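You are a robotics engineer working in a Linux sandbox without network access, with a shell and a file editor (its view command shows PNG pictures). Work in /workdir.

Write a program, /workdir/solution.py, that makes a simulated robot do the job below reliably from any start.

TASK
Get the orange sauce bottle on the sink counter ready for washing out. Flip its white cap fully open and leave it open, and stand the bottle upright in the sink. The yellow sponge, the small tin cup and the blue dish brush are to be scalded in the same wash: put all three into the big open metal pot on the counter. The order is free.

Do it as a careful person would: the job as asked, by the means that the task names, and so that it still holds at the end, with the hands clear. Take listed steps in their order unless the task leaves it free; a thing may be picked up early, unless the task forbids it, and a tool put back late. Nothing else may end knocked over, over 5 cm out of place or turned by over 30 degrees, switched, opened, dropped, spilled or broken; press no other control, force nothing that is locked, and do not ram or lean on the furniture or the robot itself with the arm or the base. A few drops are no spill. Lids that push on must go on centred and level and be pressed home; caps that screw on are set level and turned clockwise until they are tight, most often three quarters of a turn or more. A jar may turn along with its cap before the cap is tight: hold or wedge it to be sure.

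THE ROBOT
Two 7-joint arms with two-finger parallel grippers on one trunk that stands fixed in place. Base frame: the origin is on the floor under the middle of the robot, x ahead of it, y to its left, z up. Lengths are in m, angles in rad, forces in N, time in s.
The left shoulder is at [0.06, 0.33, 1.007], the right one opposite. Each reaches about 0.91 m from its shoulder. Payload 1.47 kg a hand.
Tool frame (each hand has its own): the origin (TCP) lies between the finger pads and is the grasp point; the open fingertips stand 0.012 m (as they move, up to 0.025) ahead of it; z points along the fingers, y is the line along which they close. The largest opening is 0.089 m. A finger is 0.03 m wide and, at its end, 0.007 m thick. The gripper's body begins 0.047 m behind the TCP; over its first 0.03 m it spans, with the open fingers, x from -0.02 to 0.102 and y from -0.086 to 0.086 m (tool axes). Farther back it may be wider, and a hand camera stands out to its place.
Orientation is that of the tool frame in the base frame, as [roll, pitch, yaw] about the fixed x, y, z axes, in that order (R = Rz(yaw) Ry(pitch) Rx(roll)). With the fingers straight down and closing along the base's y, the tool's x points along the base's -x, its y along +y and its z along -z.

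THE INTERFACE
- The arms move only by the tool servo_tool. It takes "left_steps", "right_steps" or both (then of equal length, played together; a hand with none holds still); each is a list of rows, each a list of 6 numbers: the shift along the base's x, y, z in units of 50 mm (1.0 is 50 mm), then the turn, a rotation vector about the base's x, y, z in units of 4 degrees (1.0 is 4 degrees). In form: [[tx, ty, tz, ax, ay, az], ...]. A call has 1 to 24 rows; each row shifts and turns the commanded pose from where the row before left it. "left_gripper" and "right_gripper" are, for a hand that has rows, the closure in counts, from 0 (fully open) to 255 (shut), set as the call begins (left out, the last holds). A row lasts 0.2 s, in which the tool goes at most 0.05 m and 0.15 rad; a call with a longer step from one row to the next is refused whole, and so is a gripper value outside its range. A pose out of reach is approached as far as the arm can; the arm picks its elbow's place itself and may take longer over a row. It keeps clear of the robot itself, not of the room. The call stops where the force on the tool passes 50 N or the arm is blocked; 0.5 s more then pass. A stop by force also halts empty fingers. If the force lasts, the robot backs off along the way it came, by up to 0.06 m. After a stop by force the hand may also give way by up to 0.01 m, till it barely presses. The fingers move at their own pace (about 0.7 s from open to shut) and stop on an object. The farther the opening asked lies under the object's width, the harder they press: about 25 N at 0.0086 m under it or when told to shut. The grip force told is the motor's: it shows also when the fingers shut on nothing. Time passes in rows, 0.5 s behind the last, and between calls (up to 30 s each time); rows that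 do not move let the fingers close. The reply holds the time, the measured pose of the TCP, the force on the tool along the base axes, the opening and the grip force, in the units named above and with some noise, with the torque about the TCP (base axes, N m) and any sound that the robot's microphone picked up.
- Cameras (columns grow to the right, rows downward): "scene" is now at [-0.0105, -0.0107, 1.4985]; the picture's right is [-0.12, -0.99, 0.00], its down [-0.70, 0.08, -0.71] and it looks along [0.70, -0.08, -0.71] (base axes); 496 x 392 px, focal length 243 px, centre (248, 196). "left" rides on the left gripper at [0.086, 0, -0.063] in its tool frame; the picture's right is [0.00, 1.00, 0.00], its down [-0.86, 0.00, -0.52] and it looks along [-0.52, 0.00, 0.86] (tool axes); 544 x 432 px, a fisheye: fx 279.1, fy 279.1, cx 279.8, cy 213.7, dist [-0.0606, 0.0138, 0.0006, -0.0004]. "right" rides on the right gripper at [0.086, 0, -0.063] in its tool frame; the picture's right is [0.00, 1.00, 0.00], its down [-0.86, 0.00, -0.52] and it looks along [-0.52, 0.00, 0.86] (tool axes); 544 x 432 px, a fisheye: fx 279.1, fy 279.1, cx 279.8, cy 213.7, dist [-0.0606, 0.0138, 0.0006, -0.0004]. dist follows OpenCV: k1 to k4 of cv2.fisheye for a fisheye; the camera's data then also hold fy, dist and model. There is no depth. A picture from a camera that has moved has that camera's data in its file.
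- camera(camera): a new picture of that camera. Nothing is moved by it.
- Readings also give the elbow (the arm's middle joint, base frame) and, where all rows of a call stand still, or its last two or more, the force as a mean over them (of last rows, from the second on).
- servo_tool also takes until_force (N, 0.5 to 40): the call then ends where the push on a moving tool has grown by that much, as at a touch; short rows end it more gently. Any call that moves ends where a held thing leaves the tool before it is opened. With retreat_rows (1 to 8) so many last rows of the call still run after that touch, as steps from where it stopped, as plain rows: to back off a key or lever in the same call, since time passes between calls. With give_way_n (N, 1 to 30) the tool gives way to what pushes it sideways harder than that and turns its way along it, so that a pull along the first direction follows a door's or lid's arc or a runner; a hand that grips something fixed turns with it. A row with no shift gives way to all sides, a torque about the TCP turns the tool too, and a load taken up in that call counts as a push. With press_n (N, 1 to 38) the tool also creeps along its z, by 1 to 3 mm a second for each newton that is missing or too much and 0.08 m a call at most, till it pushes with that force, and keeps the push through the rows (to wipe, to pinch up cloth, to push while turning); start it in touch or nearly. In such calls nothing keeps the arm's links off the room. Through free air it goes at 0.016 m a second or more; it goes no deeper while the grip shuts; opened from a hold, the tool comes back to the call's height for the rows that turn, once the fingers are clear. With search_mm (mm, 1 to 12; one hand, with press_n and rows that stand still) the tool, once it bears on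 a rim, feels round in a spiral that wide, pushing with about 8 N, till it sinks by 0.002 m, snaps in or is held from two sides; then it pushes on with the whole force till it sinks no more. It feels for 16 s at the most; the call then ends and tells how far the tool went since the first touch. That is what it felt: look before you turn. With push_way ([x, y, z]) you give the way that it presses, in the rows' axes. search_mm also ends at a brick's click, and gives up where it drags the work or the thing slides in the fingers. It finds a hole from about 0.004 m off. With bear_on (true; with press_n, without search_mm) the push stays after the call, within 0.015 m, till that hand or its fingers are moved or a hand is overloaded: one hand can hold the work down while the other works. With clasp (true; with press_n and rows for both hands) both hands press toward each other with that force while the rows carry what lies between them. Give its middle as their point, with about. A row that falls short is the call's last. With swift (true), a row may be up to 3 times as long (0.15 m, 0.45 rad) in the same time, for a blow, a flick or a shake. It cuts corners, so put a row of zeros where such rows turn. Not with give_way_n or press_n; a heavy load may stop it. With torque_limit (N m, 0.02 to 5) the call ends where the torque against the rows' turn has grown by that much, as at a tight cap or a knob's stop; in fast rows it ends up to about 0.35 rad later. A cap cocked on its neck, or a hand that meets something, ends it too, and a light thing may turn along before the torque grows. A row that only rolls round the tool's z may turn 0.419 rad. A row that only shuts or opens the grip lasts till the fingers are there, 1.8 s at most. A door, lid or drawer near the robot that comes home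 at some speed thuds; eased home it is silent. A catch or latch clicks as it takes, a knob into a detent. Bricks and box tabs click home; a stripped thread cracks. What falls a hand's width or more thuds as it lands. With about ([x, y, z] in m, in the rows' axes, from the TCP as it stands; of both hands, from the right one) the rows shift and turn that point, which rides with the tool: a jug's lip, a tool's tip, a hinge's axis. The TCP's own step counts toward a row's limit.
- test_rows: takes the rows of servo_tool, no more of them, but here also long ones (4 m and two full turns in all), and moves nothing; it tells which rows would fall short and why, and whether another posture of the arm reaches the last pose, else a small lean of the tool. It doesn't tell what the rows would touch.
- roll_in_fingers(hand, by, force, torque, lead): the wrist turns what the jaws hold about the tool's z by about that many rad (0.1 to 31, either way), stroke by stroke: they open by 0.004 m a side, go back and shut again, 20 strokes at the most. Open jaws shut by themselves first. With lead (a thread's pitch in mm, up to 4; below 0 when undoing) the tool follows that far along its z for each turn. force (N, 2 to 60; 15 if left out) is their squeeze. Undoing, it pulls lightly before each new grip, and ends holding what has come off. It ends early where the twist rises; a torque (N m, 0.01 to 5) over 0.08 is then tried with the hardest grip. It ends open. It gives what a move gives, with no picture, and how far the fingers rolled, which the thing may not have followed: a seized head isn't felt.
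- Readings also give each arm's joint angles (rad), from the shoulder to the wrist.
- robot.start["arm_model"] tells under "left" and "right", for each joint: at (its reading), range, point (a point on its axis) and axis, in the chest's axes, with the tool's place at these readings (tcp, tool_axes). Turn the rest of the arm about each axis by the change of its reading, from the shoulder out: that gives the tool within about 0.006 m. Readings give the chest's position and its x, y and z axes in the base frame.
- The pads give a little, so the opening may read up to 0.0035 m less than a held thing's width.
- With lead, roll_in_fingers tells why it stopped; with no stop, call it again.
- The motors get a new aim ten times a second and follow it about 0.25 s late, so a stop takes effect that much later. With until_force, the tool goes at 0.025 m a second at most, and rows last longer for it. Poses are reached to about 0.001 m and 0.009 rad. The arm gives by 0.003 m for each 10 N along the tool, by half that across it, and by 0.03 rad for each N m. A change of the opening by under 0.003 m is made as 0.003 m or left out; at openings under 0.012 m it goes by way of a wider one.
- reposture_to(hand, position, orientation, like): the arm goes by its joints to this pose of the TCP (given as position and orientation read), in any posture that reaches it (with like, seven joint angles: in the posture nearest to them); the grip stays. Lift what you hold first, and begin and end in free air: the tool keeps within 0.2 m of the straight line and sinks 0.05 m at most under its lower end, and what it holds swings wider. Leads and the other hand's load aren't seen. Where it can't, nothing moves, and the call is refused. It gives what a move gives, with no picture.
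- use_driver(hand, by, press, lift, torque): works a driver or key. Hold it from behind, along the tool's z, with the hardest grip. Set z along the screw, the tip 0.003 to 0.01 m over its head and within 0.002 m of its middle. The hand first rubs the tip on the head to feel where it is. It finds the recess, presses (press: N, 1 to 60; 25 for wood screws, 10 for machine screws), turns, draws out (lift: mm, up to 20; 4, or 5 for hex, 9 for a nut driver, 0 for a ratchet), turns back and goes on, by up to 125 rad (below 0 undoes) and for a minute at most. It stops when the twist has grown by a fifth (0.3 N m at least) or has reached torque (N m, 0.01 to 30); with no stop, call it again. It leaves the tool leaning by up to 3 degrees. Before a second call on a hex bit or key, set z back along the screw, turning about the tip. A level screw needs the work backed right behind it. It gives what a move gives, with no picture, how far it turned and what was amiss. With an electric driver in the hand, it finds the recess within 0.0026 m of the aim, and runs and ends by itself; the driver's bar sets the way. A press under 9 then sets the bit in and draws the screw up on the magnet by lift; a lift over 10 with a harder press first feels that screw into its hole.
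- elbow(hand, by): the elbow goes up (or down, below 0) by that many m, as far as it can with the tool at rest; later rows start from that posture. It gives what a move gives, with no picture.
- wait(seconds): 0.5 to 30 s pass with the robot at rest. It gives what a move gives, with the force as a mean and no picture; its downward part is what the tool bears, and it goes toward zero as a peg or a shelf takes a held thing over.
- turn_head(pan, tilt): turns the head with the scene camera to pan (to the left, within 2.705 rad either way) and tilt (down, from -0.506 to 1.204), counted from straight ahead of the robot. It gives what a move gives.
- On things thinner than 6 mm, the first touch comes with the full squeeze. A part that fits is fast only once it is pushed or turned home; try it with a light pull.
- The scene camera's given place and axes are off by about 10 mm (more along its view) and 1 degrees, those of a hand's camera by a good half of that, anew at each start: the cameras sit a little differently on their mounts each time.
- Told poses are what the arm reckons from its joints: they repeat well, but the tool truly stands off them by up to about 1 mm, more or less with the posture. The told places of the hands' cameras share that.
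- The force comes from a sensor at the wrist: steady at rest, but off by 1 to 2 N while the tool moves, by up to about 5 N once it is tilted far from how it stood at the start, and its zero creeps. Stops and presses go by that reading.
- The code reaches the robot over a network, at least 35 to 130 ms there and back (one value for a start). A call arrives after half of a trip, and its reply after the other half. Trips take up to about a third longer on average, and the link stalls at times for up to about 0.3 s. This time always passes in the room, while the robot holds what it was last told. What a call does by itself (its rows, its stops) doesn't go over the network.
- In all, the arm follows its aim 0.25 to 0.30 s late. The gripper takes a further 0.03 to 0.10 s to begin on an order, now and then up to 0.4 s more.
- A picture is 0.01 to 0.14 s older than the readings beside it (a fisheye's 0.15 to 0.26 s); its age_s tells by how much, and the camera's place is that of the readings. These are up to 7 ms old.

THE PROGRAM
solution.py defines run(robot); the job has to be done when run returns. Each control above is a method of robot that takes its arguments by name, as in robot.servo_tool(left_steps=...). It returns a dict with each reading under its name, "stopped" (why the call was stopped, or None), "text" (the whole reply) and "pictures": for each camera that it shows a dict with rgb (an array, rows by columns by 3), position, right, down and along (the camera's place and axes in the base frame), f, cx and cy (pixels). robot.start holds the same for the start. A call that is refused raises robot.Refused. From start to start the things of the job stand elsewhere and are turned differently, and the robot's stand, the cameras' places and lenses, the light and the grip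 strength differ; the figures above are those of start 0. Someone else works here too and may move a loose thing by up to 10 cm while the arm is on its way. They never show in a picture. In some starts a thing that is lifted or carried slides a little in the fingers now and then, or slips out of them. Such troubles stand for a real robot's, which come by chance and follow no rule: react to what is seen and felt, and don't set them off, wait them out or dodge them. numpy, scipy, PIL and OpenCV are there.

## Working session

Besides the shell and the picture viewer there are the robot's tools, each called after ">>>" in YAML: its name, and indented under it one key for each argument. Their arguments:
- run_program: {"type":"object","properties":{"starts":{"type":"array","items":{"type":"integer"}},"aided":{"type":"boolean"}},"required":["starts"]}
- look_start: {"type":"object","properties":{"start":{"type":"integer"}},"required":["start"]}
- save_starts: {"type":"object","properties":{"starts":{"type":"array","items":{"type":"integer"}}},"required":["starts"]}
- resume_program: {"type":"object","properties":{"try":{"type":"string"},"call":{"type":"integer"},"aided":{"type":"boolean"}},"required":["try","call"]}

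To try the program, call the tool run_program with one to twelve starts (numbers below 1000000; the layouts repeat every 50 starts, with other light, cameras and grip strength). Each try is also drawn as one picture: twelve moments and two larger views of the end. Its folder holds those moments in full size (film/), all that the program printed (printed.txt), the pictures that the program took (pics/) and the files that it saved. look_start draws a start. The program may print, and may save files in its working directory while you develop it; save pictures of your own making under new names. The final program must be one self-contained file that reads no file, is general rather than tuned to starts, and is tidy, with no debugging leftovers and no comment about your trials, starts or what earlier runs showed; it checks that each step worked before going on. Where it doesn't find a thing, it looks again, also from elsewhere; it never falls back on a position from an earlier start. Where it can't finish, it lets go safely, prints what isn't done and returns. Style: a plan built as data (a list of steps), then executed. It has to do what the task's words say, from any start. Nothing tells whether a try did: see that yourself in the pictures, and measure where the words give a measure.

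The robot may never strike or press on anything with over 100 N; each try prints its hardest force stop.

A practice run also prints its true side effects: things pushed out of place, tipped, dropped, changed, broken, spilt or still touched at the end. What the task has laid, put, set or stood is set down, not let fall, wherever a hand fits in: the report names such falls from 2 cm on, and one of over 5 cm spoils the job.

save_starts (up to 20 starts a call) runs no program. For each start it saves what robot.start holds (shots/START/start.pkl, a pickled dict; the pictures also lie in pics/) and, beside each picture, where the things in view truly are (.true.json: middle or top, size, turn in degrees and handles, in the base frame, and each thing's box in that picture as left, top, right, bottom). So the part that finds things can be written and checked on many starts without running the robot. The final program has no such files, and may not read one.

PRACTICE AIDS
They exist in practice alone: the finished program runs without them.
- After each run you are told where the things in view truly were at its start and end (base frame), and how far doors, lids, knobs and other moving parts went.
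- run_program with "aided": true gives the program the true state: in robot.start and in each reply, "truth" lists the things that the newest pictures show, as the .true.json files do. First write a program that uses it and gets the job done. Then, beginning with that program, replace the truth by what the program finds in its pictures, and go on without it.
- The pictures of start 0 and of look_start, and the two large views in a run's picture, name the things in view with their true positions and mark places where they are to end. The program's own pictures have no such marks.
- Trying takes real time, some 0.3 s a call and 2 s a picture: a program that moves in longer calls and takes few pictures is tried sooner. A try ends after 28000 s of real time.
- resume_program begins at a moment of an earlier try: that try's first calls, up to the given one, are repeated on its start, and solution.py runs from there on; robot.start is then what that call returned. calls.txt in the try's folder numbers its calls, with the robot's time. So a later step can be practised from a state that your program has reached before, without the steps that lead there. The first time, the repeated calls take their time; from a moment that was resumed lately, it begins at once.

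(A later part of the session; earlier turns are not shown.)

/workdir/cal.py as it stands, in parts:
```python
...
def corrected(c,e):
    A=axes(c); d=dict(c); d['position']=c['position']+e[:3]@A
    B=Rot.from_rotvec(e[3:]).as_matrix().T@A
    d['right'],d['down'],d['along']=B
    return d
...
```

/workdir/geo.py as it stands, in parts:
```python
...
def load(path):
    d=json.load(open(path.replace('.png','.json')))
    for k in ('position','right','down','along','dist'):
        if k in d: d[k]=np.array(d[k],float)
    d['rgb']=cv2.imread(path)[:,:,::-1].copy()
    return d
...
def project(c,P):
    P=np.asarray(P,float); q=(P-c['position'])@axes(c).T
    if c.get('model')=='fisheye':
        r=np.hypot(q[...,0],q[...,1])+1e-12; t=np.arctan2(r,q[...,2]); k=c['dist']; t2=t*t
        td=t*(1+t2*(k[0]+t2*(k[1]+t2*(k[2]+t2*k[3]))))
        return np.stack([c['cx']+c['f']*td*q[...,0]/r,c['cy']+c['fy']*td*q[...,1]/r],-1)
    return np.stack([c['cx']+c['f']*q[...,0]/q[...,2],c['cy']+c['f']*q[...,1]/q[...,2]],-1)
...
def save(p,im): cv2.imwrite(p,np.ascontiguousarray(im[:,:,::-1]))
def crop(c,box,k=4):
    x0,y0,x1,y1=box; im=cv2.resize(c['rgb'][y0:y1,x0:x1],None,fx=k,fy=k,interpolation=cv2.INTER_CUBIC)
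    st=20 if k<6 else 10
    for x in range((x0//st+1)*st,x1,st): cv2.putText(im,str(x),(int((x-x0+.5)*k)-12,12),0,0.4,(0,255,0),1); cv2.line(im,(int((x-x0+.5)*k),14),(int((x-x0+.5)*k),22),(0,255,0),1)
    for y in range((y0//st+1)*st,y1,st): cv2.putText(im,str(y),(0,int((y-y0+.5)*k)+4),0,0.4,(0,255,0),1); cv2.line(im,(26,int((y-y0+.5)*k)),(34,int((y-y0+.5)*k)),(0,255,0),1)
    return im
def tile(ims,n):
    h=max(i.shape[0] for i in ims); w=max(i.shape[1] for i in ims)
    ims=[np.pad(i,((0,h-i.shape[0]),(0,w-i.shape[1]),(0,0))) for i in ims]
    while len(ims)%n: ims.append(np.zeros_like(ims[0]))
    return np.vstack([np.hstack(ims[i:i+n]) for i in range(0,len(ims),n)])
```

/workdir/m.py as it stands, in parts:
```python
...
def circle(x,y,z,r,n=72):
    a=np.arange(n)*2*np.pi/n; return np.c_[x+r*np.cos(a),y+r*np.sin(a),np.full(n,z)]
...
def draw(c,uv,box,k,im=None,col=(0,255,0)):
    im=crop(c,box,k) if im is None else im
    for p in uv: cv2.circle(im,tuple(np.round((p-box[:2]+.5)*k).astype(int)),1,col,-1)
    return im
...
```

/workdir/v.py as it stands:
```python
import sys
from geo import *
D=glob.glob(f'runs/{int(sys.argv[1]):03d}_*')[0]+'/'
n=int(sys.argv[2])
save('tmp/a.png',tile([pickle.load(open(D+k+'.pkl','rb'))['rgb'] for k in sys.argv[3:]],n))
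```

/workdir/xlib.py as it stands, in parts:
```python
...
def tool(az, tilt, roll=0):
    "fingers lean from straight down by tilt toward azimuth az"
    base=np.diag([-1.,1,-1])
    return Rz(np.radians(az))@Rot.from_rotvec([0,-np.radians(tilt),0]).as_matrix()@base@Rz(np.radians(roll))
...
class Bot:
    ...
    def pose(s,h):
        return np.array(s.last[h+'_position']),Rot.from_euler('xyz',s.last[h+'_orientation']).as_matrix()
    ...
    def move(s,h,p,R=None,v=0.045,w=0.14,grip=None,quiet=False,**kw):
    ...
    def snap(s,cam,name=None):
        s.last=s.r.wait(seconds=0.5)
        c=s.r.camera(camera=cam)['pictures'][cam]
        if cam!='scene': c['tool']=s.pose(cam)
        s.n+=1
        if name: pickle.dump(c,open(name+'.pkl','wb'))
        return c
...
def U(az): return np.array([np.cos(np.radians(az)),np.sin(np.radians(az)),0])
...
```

View /workdir/tmp/a.png

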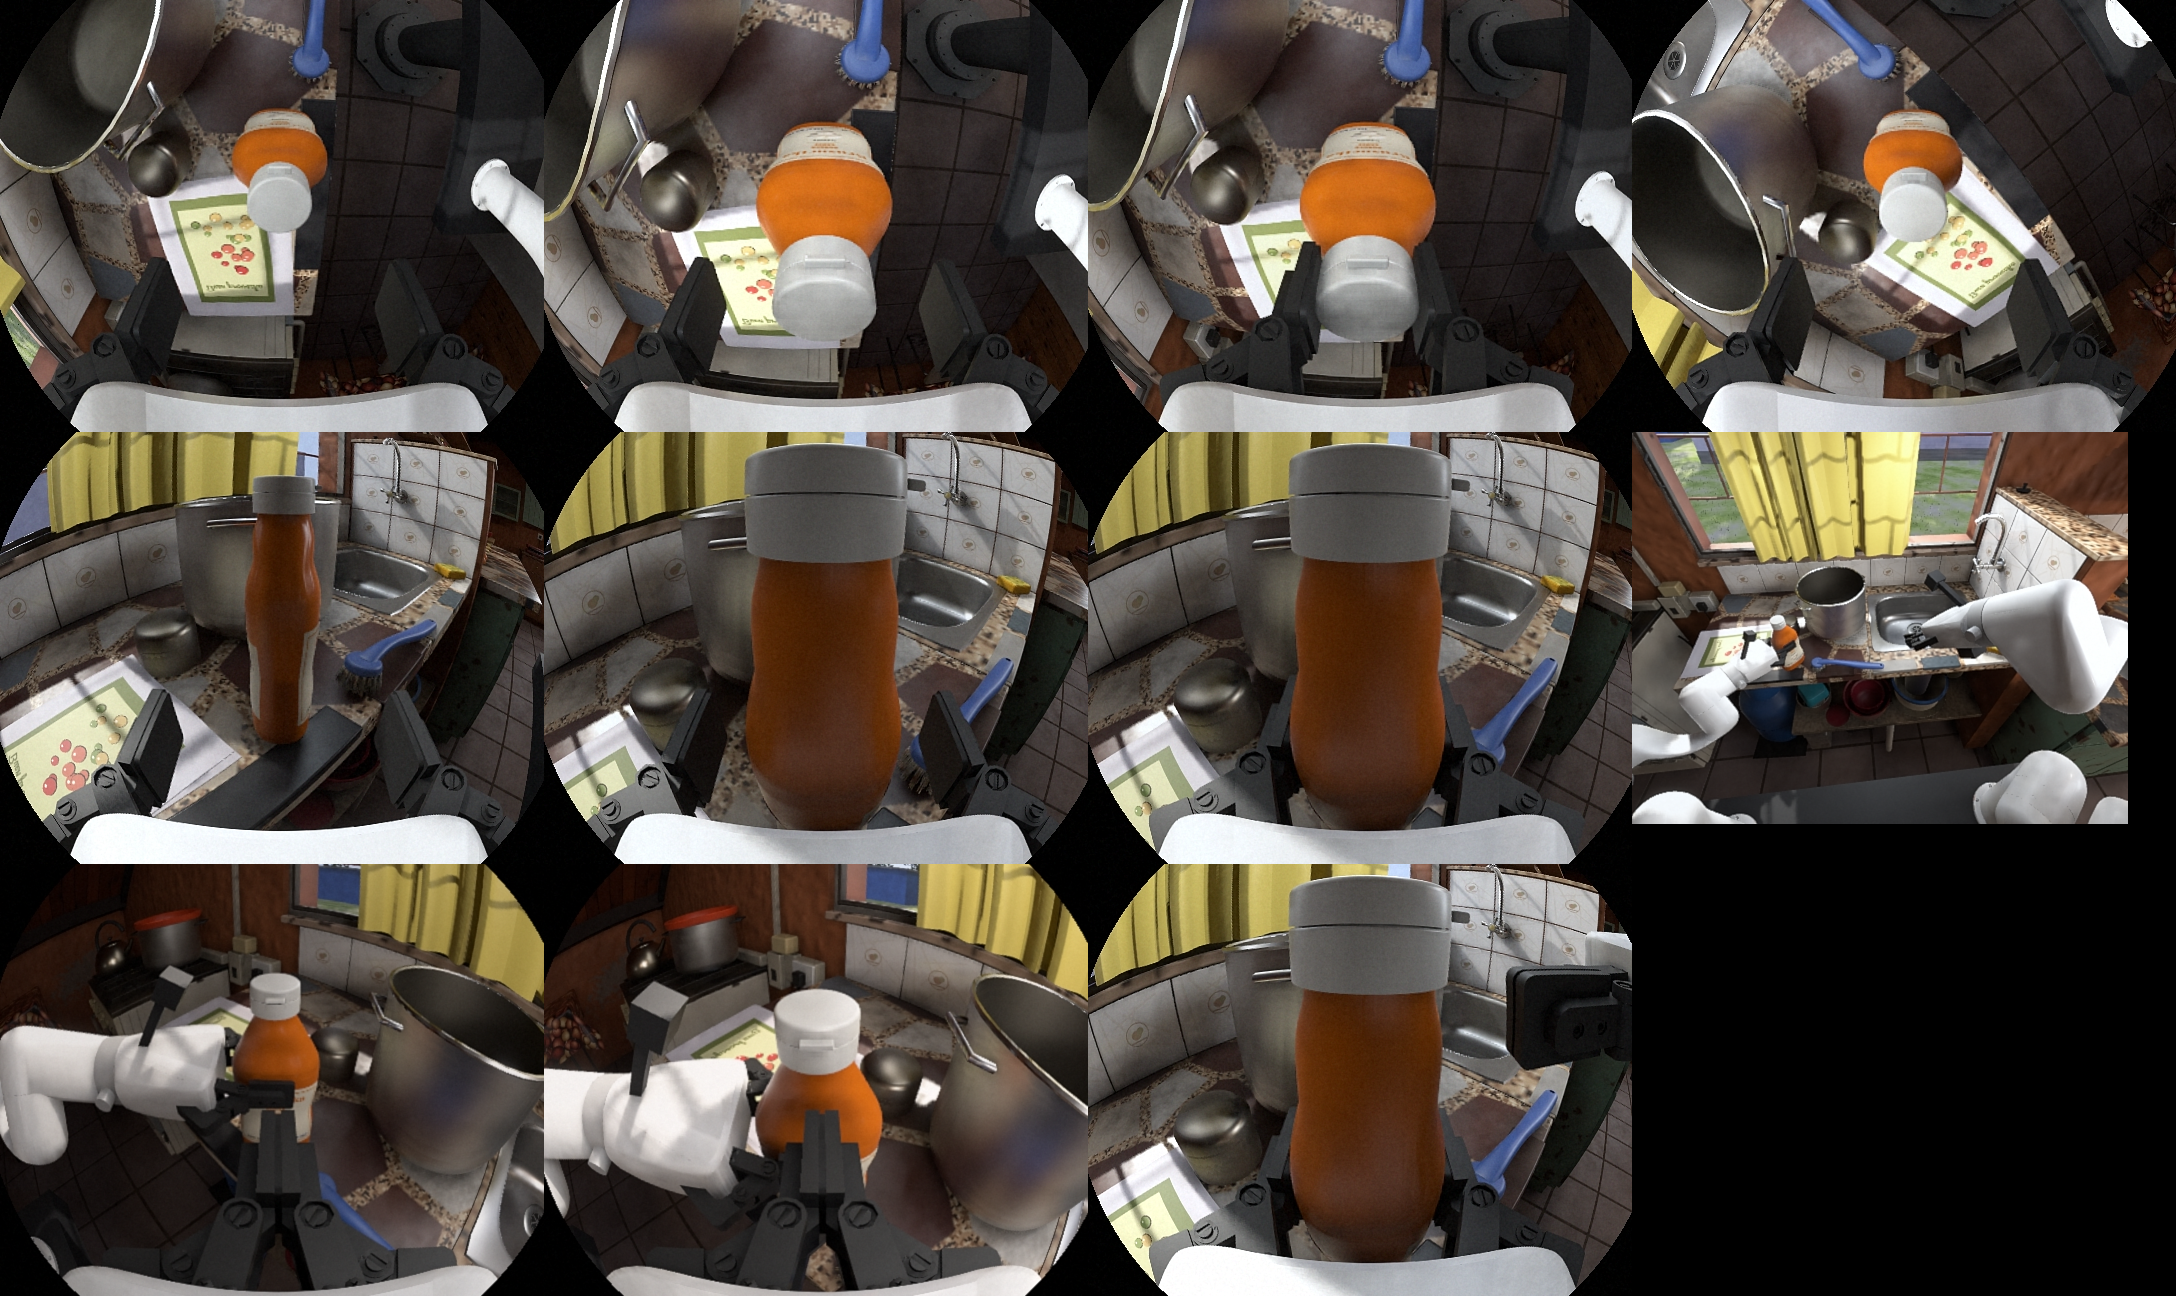

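```bash
cd /workdir; python3 -c "
from geo import *
D='runs/007_start0/'
ld=lambda n: pickle.load(open(D+n+'.pkl','rb'))
save('tmp/a.png',tile([crop(ld('t2'),(210,220,350,350),6),crop(ld('t8'),(205,110,345,240),6),crop(ld('t6'),(180,0,380,160),4),crop(ld('t4'),(230,20,340,110),7)],2))
"
```

```text
(no output)
```

View /workdir/tmp/a.png

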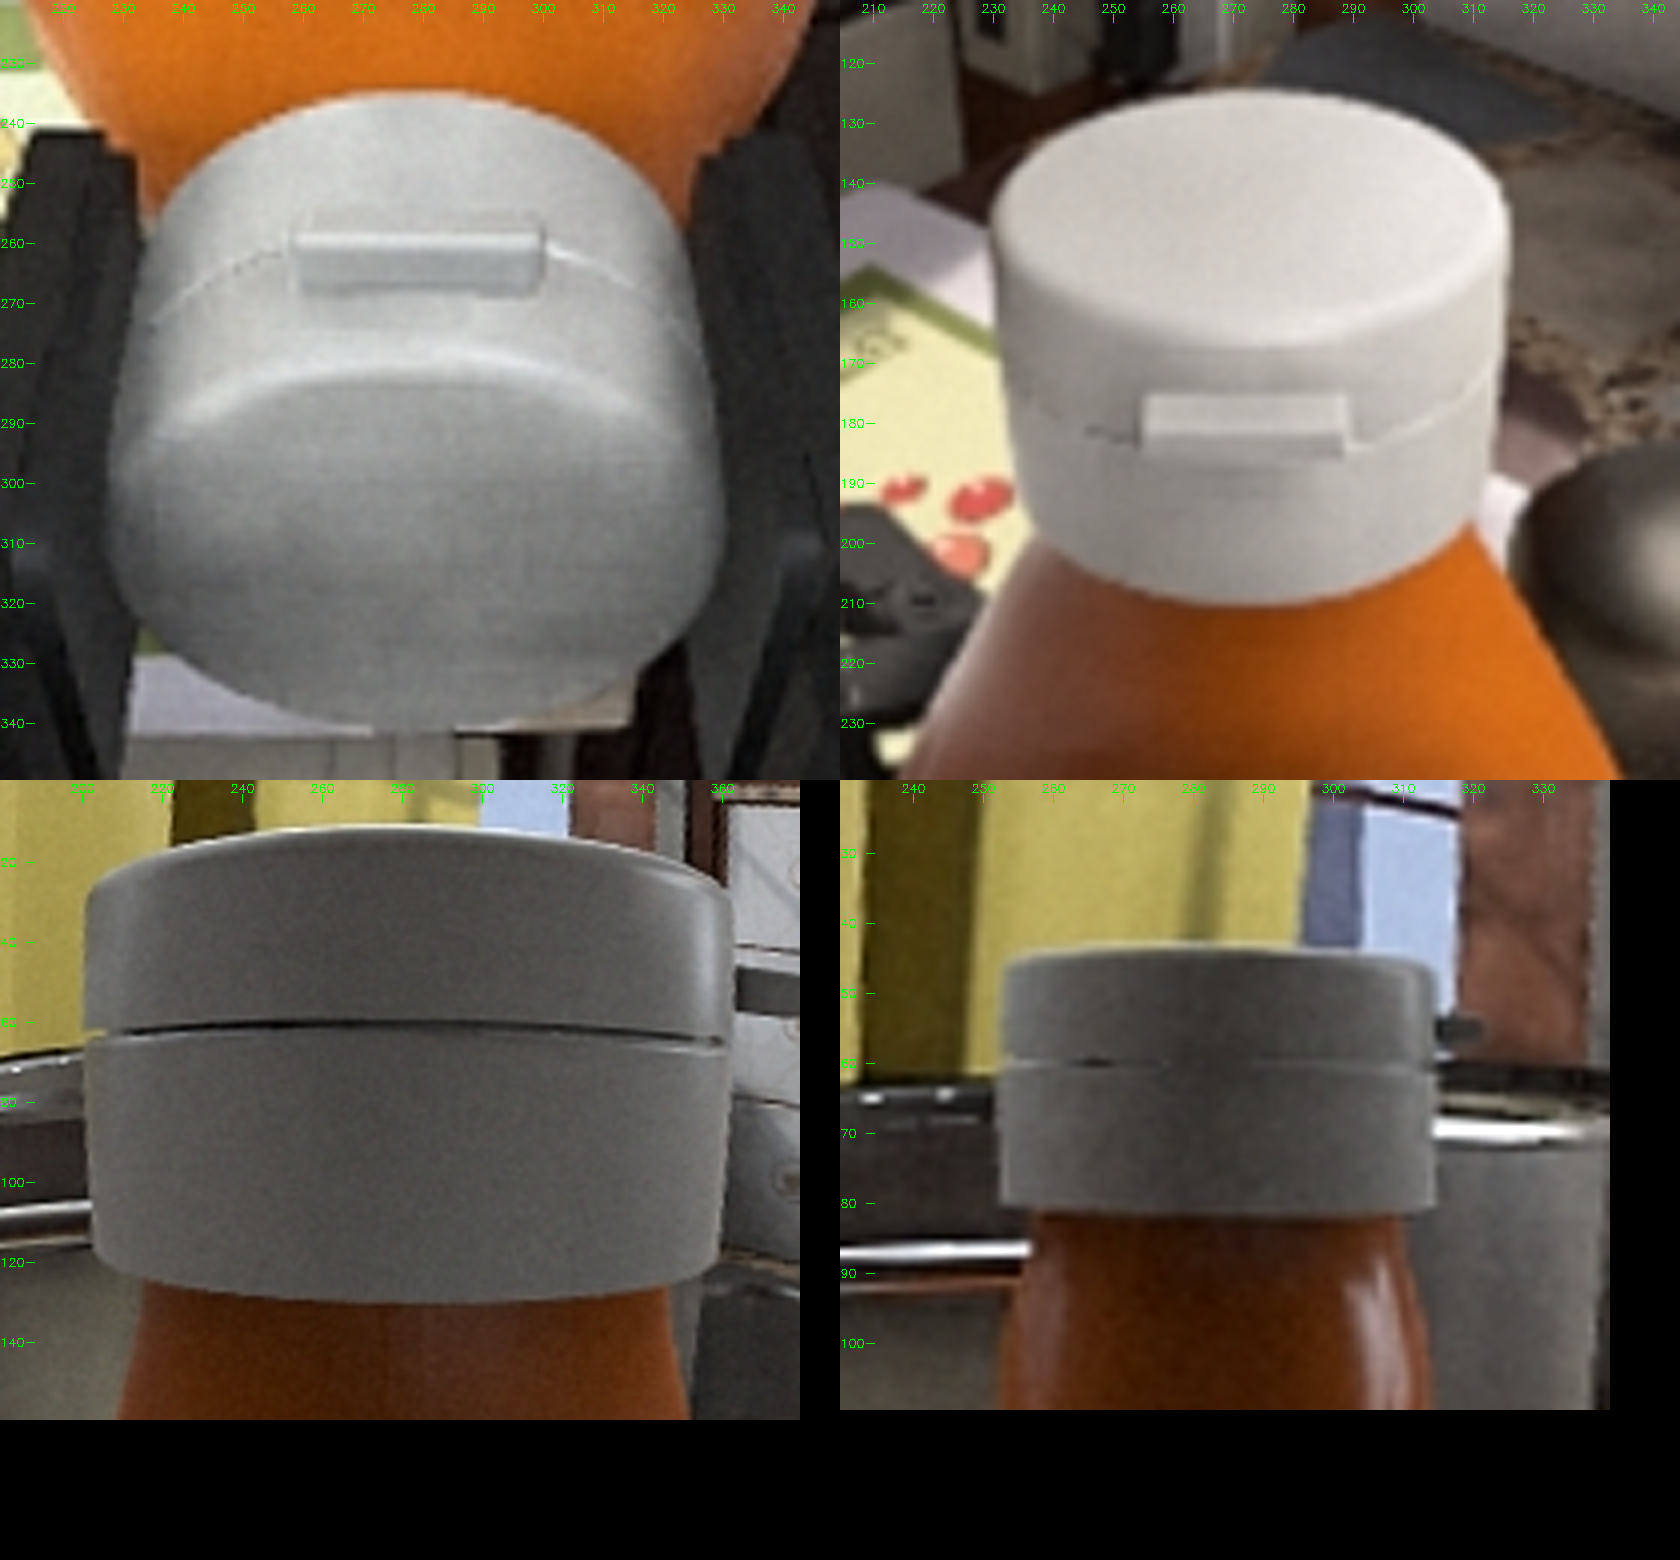

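```bash
cd /workdir; cat > x1.py <<'EOF'
def run(robot):
    b=Bot(robot); b.last=robot.wait(seconds=0.5)
    B=np.array([0.5303,0.230,0.83]); R=tool(45,78,180); E=R@np.array([0.015,0,0.025]); u=U(45)
    F0=np.array(b.last['right_mean force']); L0=np.array(b.last['left_mean force'])
    def rep():
        b.last=robot.wait(seconds=0.5); p,Q=b.pose('right'); e=p+Q@np.array([0.015,0,0.025])-B; F=np.array(b.last['right_mean force'])-F0; L=np.array(b.last['left_mean force'])-L0
        print('edge r %.4f z %.4f  F along %.1f up %.1f | left up %.1f w %.4f'%(e@u,e[2],F@u,F[2],L[2],b.last['left_width']),[k for k in b.last if 'sound' in k or 'hear' in k])
    def to(r,z,**kw):
        r=b.move('right',B+u*r+Z*z-E,R,quiet=True,**kw); 
        ex=[l for l in r['text'].split('\n') if not l.startswith(('left','right','chest','head','clock'))]
        if ex: print(ex)
        rep()
    to(-0.03,0.187,v=0.01); b.snap('left','f0')
    to(-0.015,0.187,v=0.002,until_force=1.5); b.snap('left','f1')
    p,Q=b.pose('right'); r0=(p+E-B)@u-0.0007
    for i,z in enumerate([0.192,0.195,0.197,0.199,0.201,0.203,0.206,0.21]):
        to(r0,z,v=0.002)
    b.snap('left','f2'); b.snap('right','f2r')
EOF
cat xlib.py x1.py > solution.py
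```

```text
(no output)
```

>>> resume_program:
  try: "007_start0"
  call: 39

```text
start 0: the program ran to its end; ended at 75 s after 29 calls; force stops 0; side effects: ketchup bottle is still touched; picture: runs/008_start0/film.png
truly, at the start (base frame, m): 
truly, at the end (base frame, m): 
edge r -0.0305 z 0.1871  F along -0.0 up 0.2 | left up 0.0 w 0.0504 []
["stopped in row 7 (right hand): the force on the tool changed by as much as was asked; the commanded pose now lies on the row's line, as far along as the tool got"]
edge r -0.0197 z 0.1868  F along -0.5 up 0.0 | left up -0.1 w 0.0504 []
edge r -0.0201 z 0.1922  F along 0.3 up 0.1 | left up -0.1 w 0.0504 []
edge r -0.0202 z 0.1948  F along -0.0 up -0.0 | left up -0.1 w 0.0504 []
edge r -0.0206 z 0.1963  F along -0.5 up -0.1 | left up 0.2 w 0.0504 []
edge r -0.0201 z 0.2009  F along 0.0 up -0.8 | left up 0.5 w 0.0504 []
edge r -0.0207 z 0.2001  F along 0.0 up -0.1 | left up -0.1 w 0.0504 []
edge r -0.0201 z 0.2034  F along -0.1 up -0.3 | left up -0.1 w 0.0504 []
edge r -0.0203 z 0.2054  F along 0.2 up -0.2 | left up -0.1 w 0.0504 []
edge r -0.0201 z 0.2104  F along 0.1 up -0.3 | left up -0.1 w 0.0504 []
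```

```bash
cd /workdir; python3 v.py 8 2 f0 f1 f2 f2r; tail -2 runs/008_start0/calls.txt
```

```text
67 74.8 s wait
68 74.8 s camera
```

View /workdir/tmp/a.png

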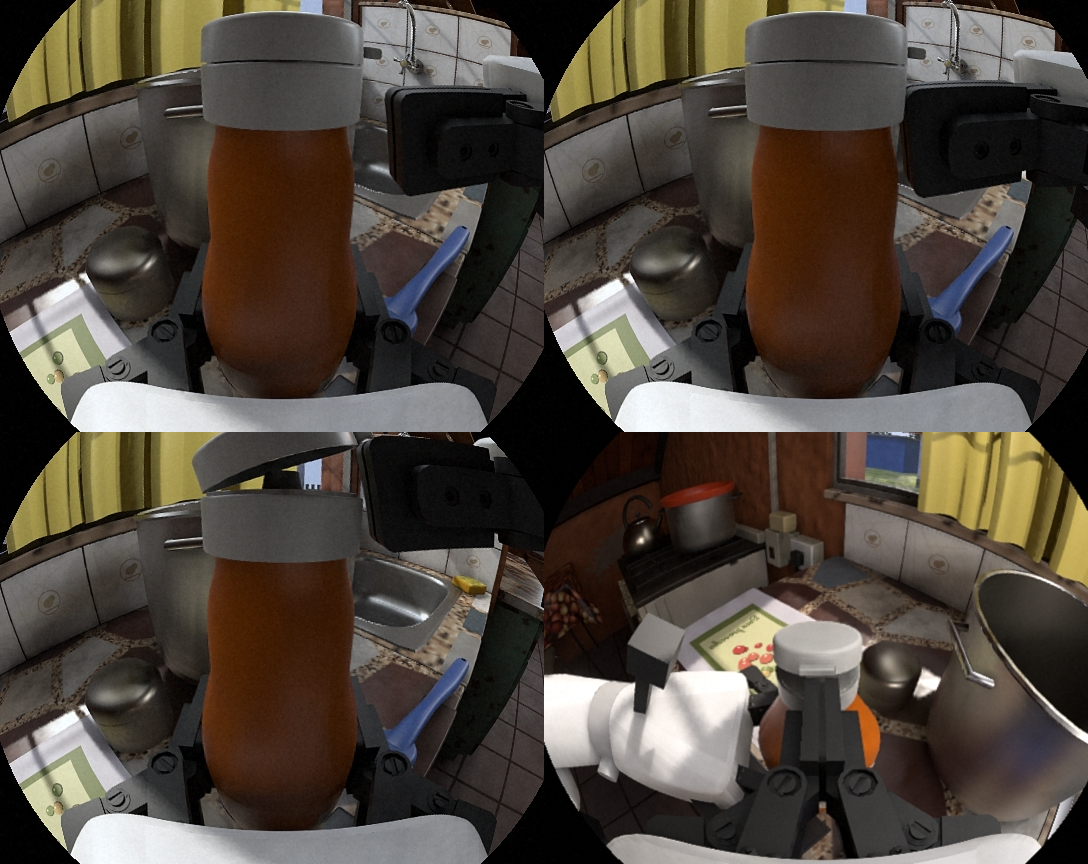

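```bash
cd /workdir; cat > x1.py <<'EOF'
def run(robot):
    b=Bot(robot); b.last=robot.wait(seconds=0.5)
    B=np.array([0.5303,0.230,0.83]); T=np.array([0.015,0,0.025]); u=U(45)
    F0=np.array(b.last['right_mean force']); L0=np.array(b.last['left_mean force'])
    def rep():
        b.last=robot.wait(seconds=0.5); p,Q=b.pose('right'); e=p+Q@T-B; F=np.array(b.last['right_mean force'])-F0; L=np.array(b.last['left_mean force'])-L0
        print('edge r %.4f z %.4f  F along %.1f up %.1f | left up %.1f w %.4f'%(e@u,e[2],F@u,F[2],L[2],b.last['left_width']))
    def to(r,z,tilt,**kw):
        R=tool(45,tilt,180)
        r=b.move('right',B+u*r+Z*z-R@T,R,quiet=True,**kw); 
        ex=[l for l in r['text'].split('\n') if not l.startswith(('left','right','chest','head','clock'))]
        if ex: print(ex)
        rep()
    for a,tilt in ((35,78),(50,78),(65,78),(80,78),(95,70),(110,60),(125,50),(140,45)):
        rr=0.040 if a<90 else 0.038
        to(0.02-rr*np.cos(np.radians(a)),0.193+rr*np.sin(np.radians(a)),tilt,v=0.004)
        b.snap('left',f'g{a}'); b.snap('right',f'g{a}r')
EOF
cat xlib.py x1.py > solution.py
```

```text
(no output)
```

>>> resume_program:
  try: "008_start0"
  call: 68

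```text
start 0: the program ran to its end; ended at 114 s after 49 calls; force stops 0; side effects: ketchup bottle is still touched; ketchup bottle lid is still touched; picture: runs/009_start0/film.png
truly, at the start (base frame, m): 
truly, at the end (base frame, m): 
edge r -0.0138 z 0.2148  F along -3.3 up 0.1 | left up 1.2 w 0.0504
edge r -0.0069 z 0.2216  F along -7.9 up -0.2 | left up 2.0 w 0.0504
edge r 0.0048 z 0.2325  F along -0.4 up 0.1 | left up 0.1 w 0.0504
edge r 0.0134 z 0.2324  F along 0.1 up 0.2 | left up 0.1 w 0.0504
edge r 0.0232 z 0.2312  F along 0.0 up 0.1 | left up 0.2 w 0.0504
edge r 0.0336 z 0.2291  F along -0.2 up -0.1 | left up 0.2 w 0.0504
edge r 0.0412 z 0.2234  F along -0.1 up 0.1 | left up 0.2 w 0.0504
edge r 0.0485 z 0.2195  F along -2.9 up 3.0 | left up 0.1 w 0.0504
```

```bash
cd /workdir; python3 v.py 9 4 g35 g50 g65 g80 g35r g50r g65r g80r g95 g110 g125 g140 g95r g110r g125r g140r; cat runs/009_start0/calls.txt | tail -50 | tr '\n' ';'
```

```text
68 74.8 s camera;69 75.9 s wait;70 77.4 s servo_tool;71 78.4 s wait;72 79.5 s wait;73 79.6 s camera;74 80.7 s wait;75 80.8 s camera;76 82.0 s servo_tool;77 83.1 s wait;78 84.2 s wait;79 84.3 s camera;80 85.4 s wait;81 85.5 s camera;82 87.1 s servo_tool;83 88.2 s wait;84 89.3 s wait;85 89.4 s camera;86 90.5 s wait;87 90.6 s camera;88 92.0 s servo_tool;89 93.1 s wait;90 94.2 s wait;91 94.2 s camera;92 95.3 s wait;93 95.4 s camera;94 96.7 s servo_tool;95 97.8 s wait;96 98.9 s wait;97 98.9 s camera;98 100.0 s wait;99 100.1 s camera;100 101.4 s servo_tool;101 102.5 s wait;102 103.6 s wait;103 103.7 s camera;104 104.8 s wait;105 104.9 s camera;106 106.1 s servo_tool;107 107.2 s wait;108 108.3 s wait;109 108.4 s camera;110 109.5 s wait;111 109.6 s camera;112 110.8 s servo_tool;113 111.9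 s wait;114 113.0 s wait;115 113.1 s camera;116 114.2 s wait;117 114.3 s camera;
```

View /workdir/tmp/a.png

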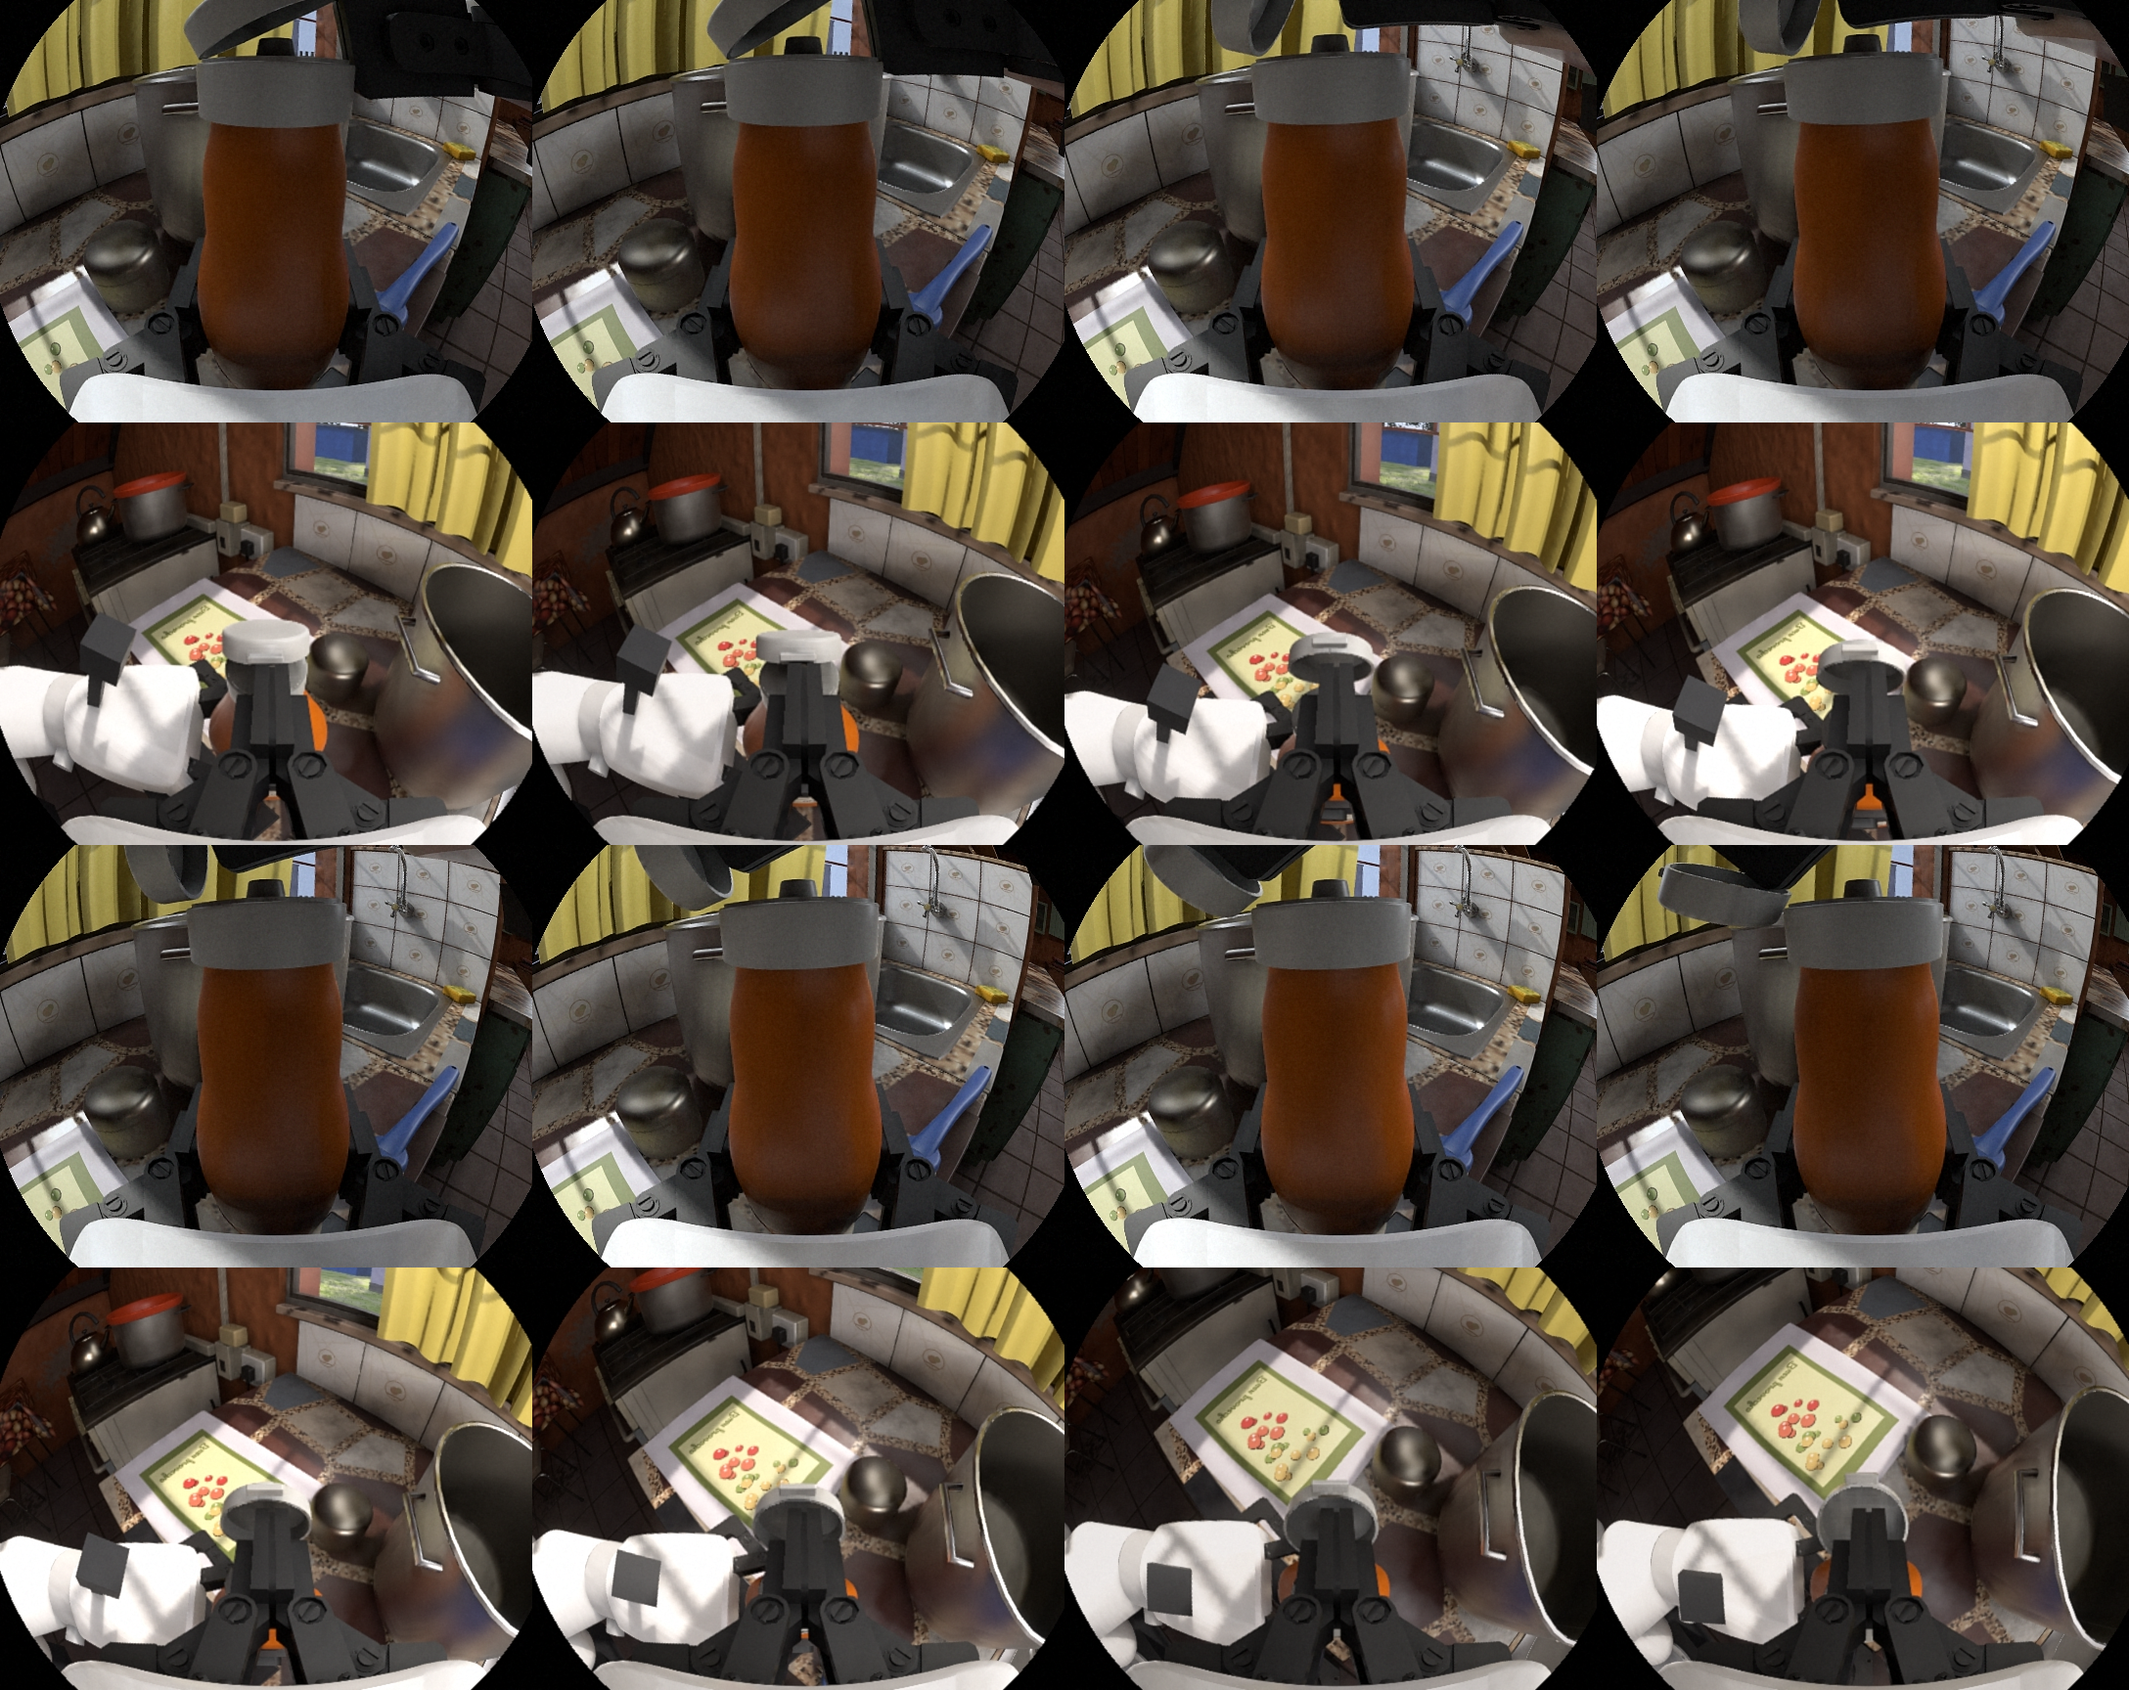

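```bash
cd /workdir; cat > x1.py <<'EOF'
def run(robot):
    b=Bot(robot); b.last=robot.wait(seconds=0.5)
    B=np.array([0.5303,0.230,0.83]); T=np.array([-0.015,0,0.025]); u=U(45)
    F0=np.array(b.last['right_mean force']); L0=np.array(b.last['left_mean force'])
    def rep():
        b.last=robot.wait(seconds=0.5); p,Q=b.pose('right'); e=p+Q@T-B; F=np.array(b.last['right_mean force'])-F0; L=np.array(b.last['left_mean force'])-L0
        print('edge r %.4f z %.4f  F along %.1f up %.1f | left up %.1f w %.4f'%(e@u,e[2],F@u,F[2],L[2],b.last['left_width']))
    def to(r,z,tilt,**kw):
        R=tool(45,tilt,180)
        r=b.move('right',B+u*r+Z*z-R@T,R,quiet=True,**kw); 
        ex=[l for l in r['text'].split('\n') if not l.startswith(('left','right','chest','head','clock'))]
        if ex: print(ex)
        rep()
    to(0.02,0.24,50,v=0.01); robot.wait(seconds=5); b.snap('left','k0'); b.snap('right','k0r')
    to(0.053,0.225,50,v=0.01)
    to(0.053,0.17,50,v=0.003,until_force=2.5); b.snap('left','k1')
    p,Q=b.pose('right'); z=(p+Q@T-B)[2]
    to(0.053,z-0.002,50,v=0.002); b.snap('left','k2')
    to(0.053,z-0.004,50,v=0.002); b.snap('left','k3')
    to(0.03,0.25,50,v=0.01); robot.wait(seconds=10); b.snap('left','k4'); b.snap('right','k4r'); b.snap('scene','k4s')
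EOF
cat xlib.py x1.py > solution.py
```

```text
(no output)
```

>>> resume_program:
  try: "009_start0"
  call: 105

```text
start 0: the program ran to its end; ended at 147 s after 31 calls; force stops 0; side effects: ketchup bottle is still touched; picture: runs/010_start0/film.png
truly, at the start (base frame, m): 
truly, at the end (base frame, m): 
edge r 0.0202 z 0.2397  F along -0.2 up 0.5 | left up -0.0 w 0.0504
edge r 0.0521 z 0.2243  F along -0.1 up 0.5 | left up 0.0 w 0.0504
["stopped in row 4 (right hand): the force on the tool changed by as much as was asked; the commanded pose now lies on the row's line, as far along as the tool got"]
edge r 0.0526 z 0.2210  F along 0.6 up 0.9 | left up -0.1 w 0.0504
edge r 0.0530 z 0.2195  F along 1.7 up 1.7 | left up -0.0 w 0.0504
edge r 0.0536 z 0.2173  F along 3.2 up 2.6 | left up -0.1 w 0.0504
edge r 0.0293 z 0.2493  F along 0.4 up 0.4 | left up -0.0 w 0.0504
```

```bash
cd /workdir; python3 v.py 10 4 k0 k0r k1 k2 k3 k4 k4r k4s
```

```text
(no output)
```

View /workdir/tmp/a.png

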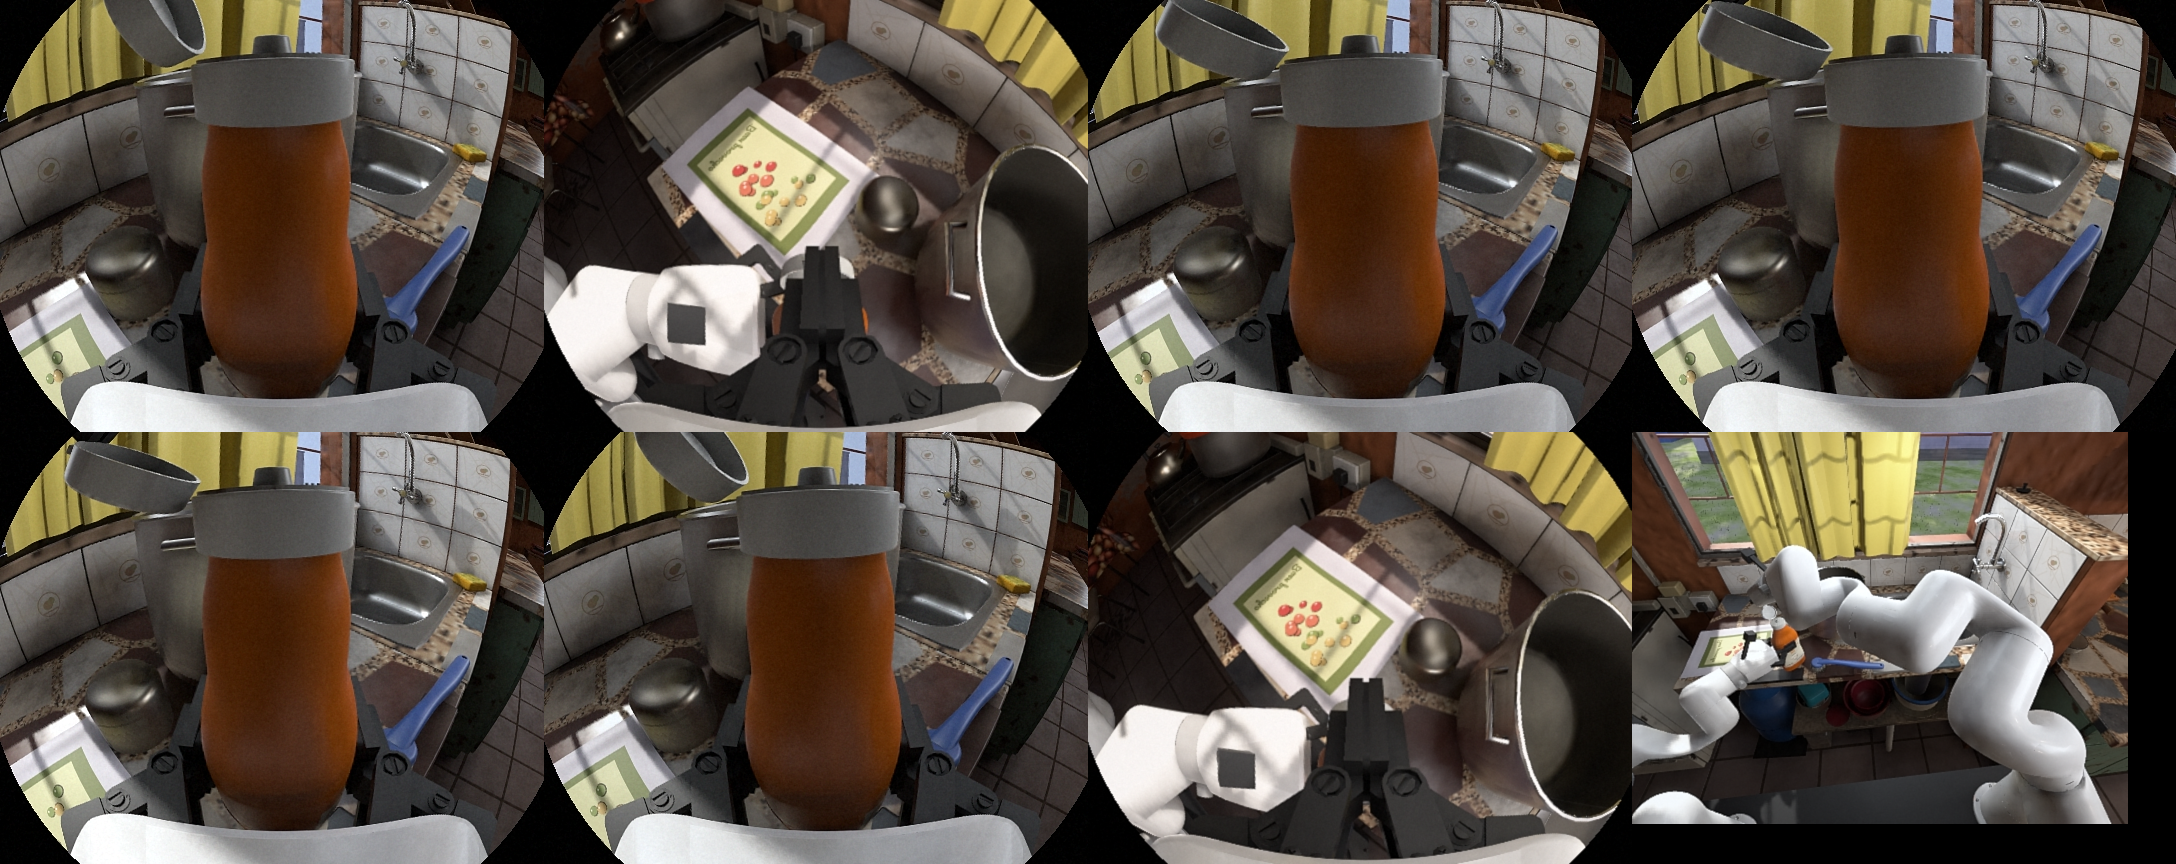

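```bash
cd /workdir; cat > m3.py <<'EOF'
from m2 import *
def lid(B,u,a,n=40):
    "points of both rims of the lid; u points from the tab to the hinge"
    t=np.arange(n)*2*np.pi/n; v=np.cross([0,0,1],u); H=B+0.02*u+[0,0,0.193]
    e=-u*np.cos(a)+np.array([0,0,1])*np.sin(a); w=u*np.sin(a)+np.array([0,0,1])*np.cos(a)
    ring=H+0.02*e+0.02*(np.cos(t)[:,None]*e+np.sin(t)[:,None]*v)
    return np.vstack([ring,ring+0.012*w])
if __name__=='__main__':
    ims=[]; u=np.array([1,1,0])/2**.5; B=np.array([0.5303,0.230,0.83])
    for n,a in (('k0',112),('k1',140),('k3',150),('k4',126)):
        c=corrected(pickle.load(open(f'runs/010_start0/{n}.pkl','rb')),E['left'])
        ims.append(draw(c,project(c,np.vstack([lid(B,u,np.radians(a)),circle(B[0],B[1],1.023,0.02),circle(B[0],B[1],1.0085,0.02)])),np.array([40,0,380,150]),3))
    save('tmp/a.png',tile(ims,2))
EOF
python3 m3.py
```

```text
(no output)
```

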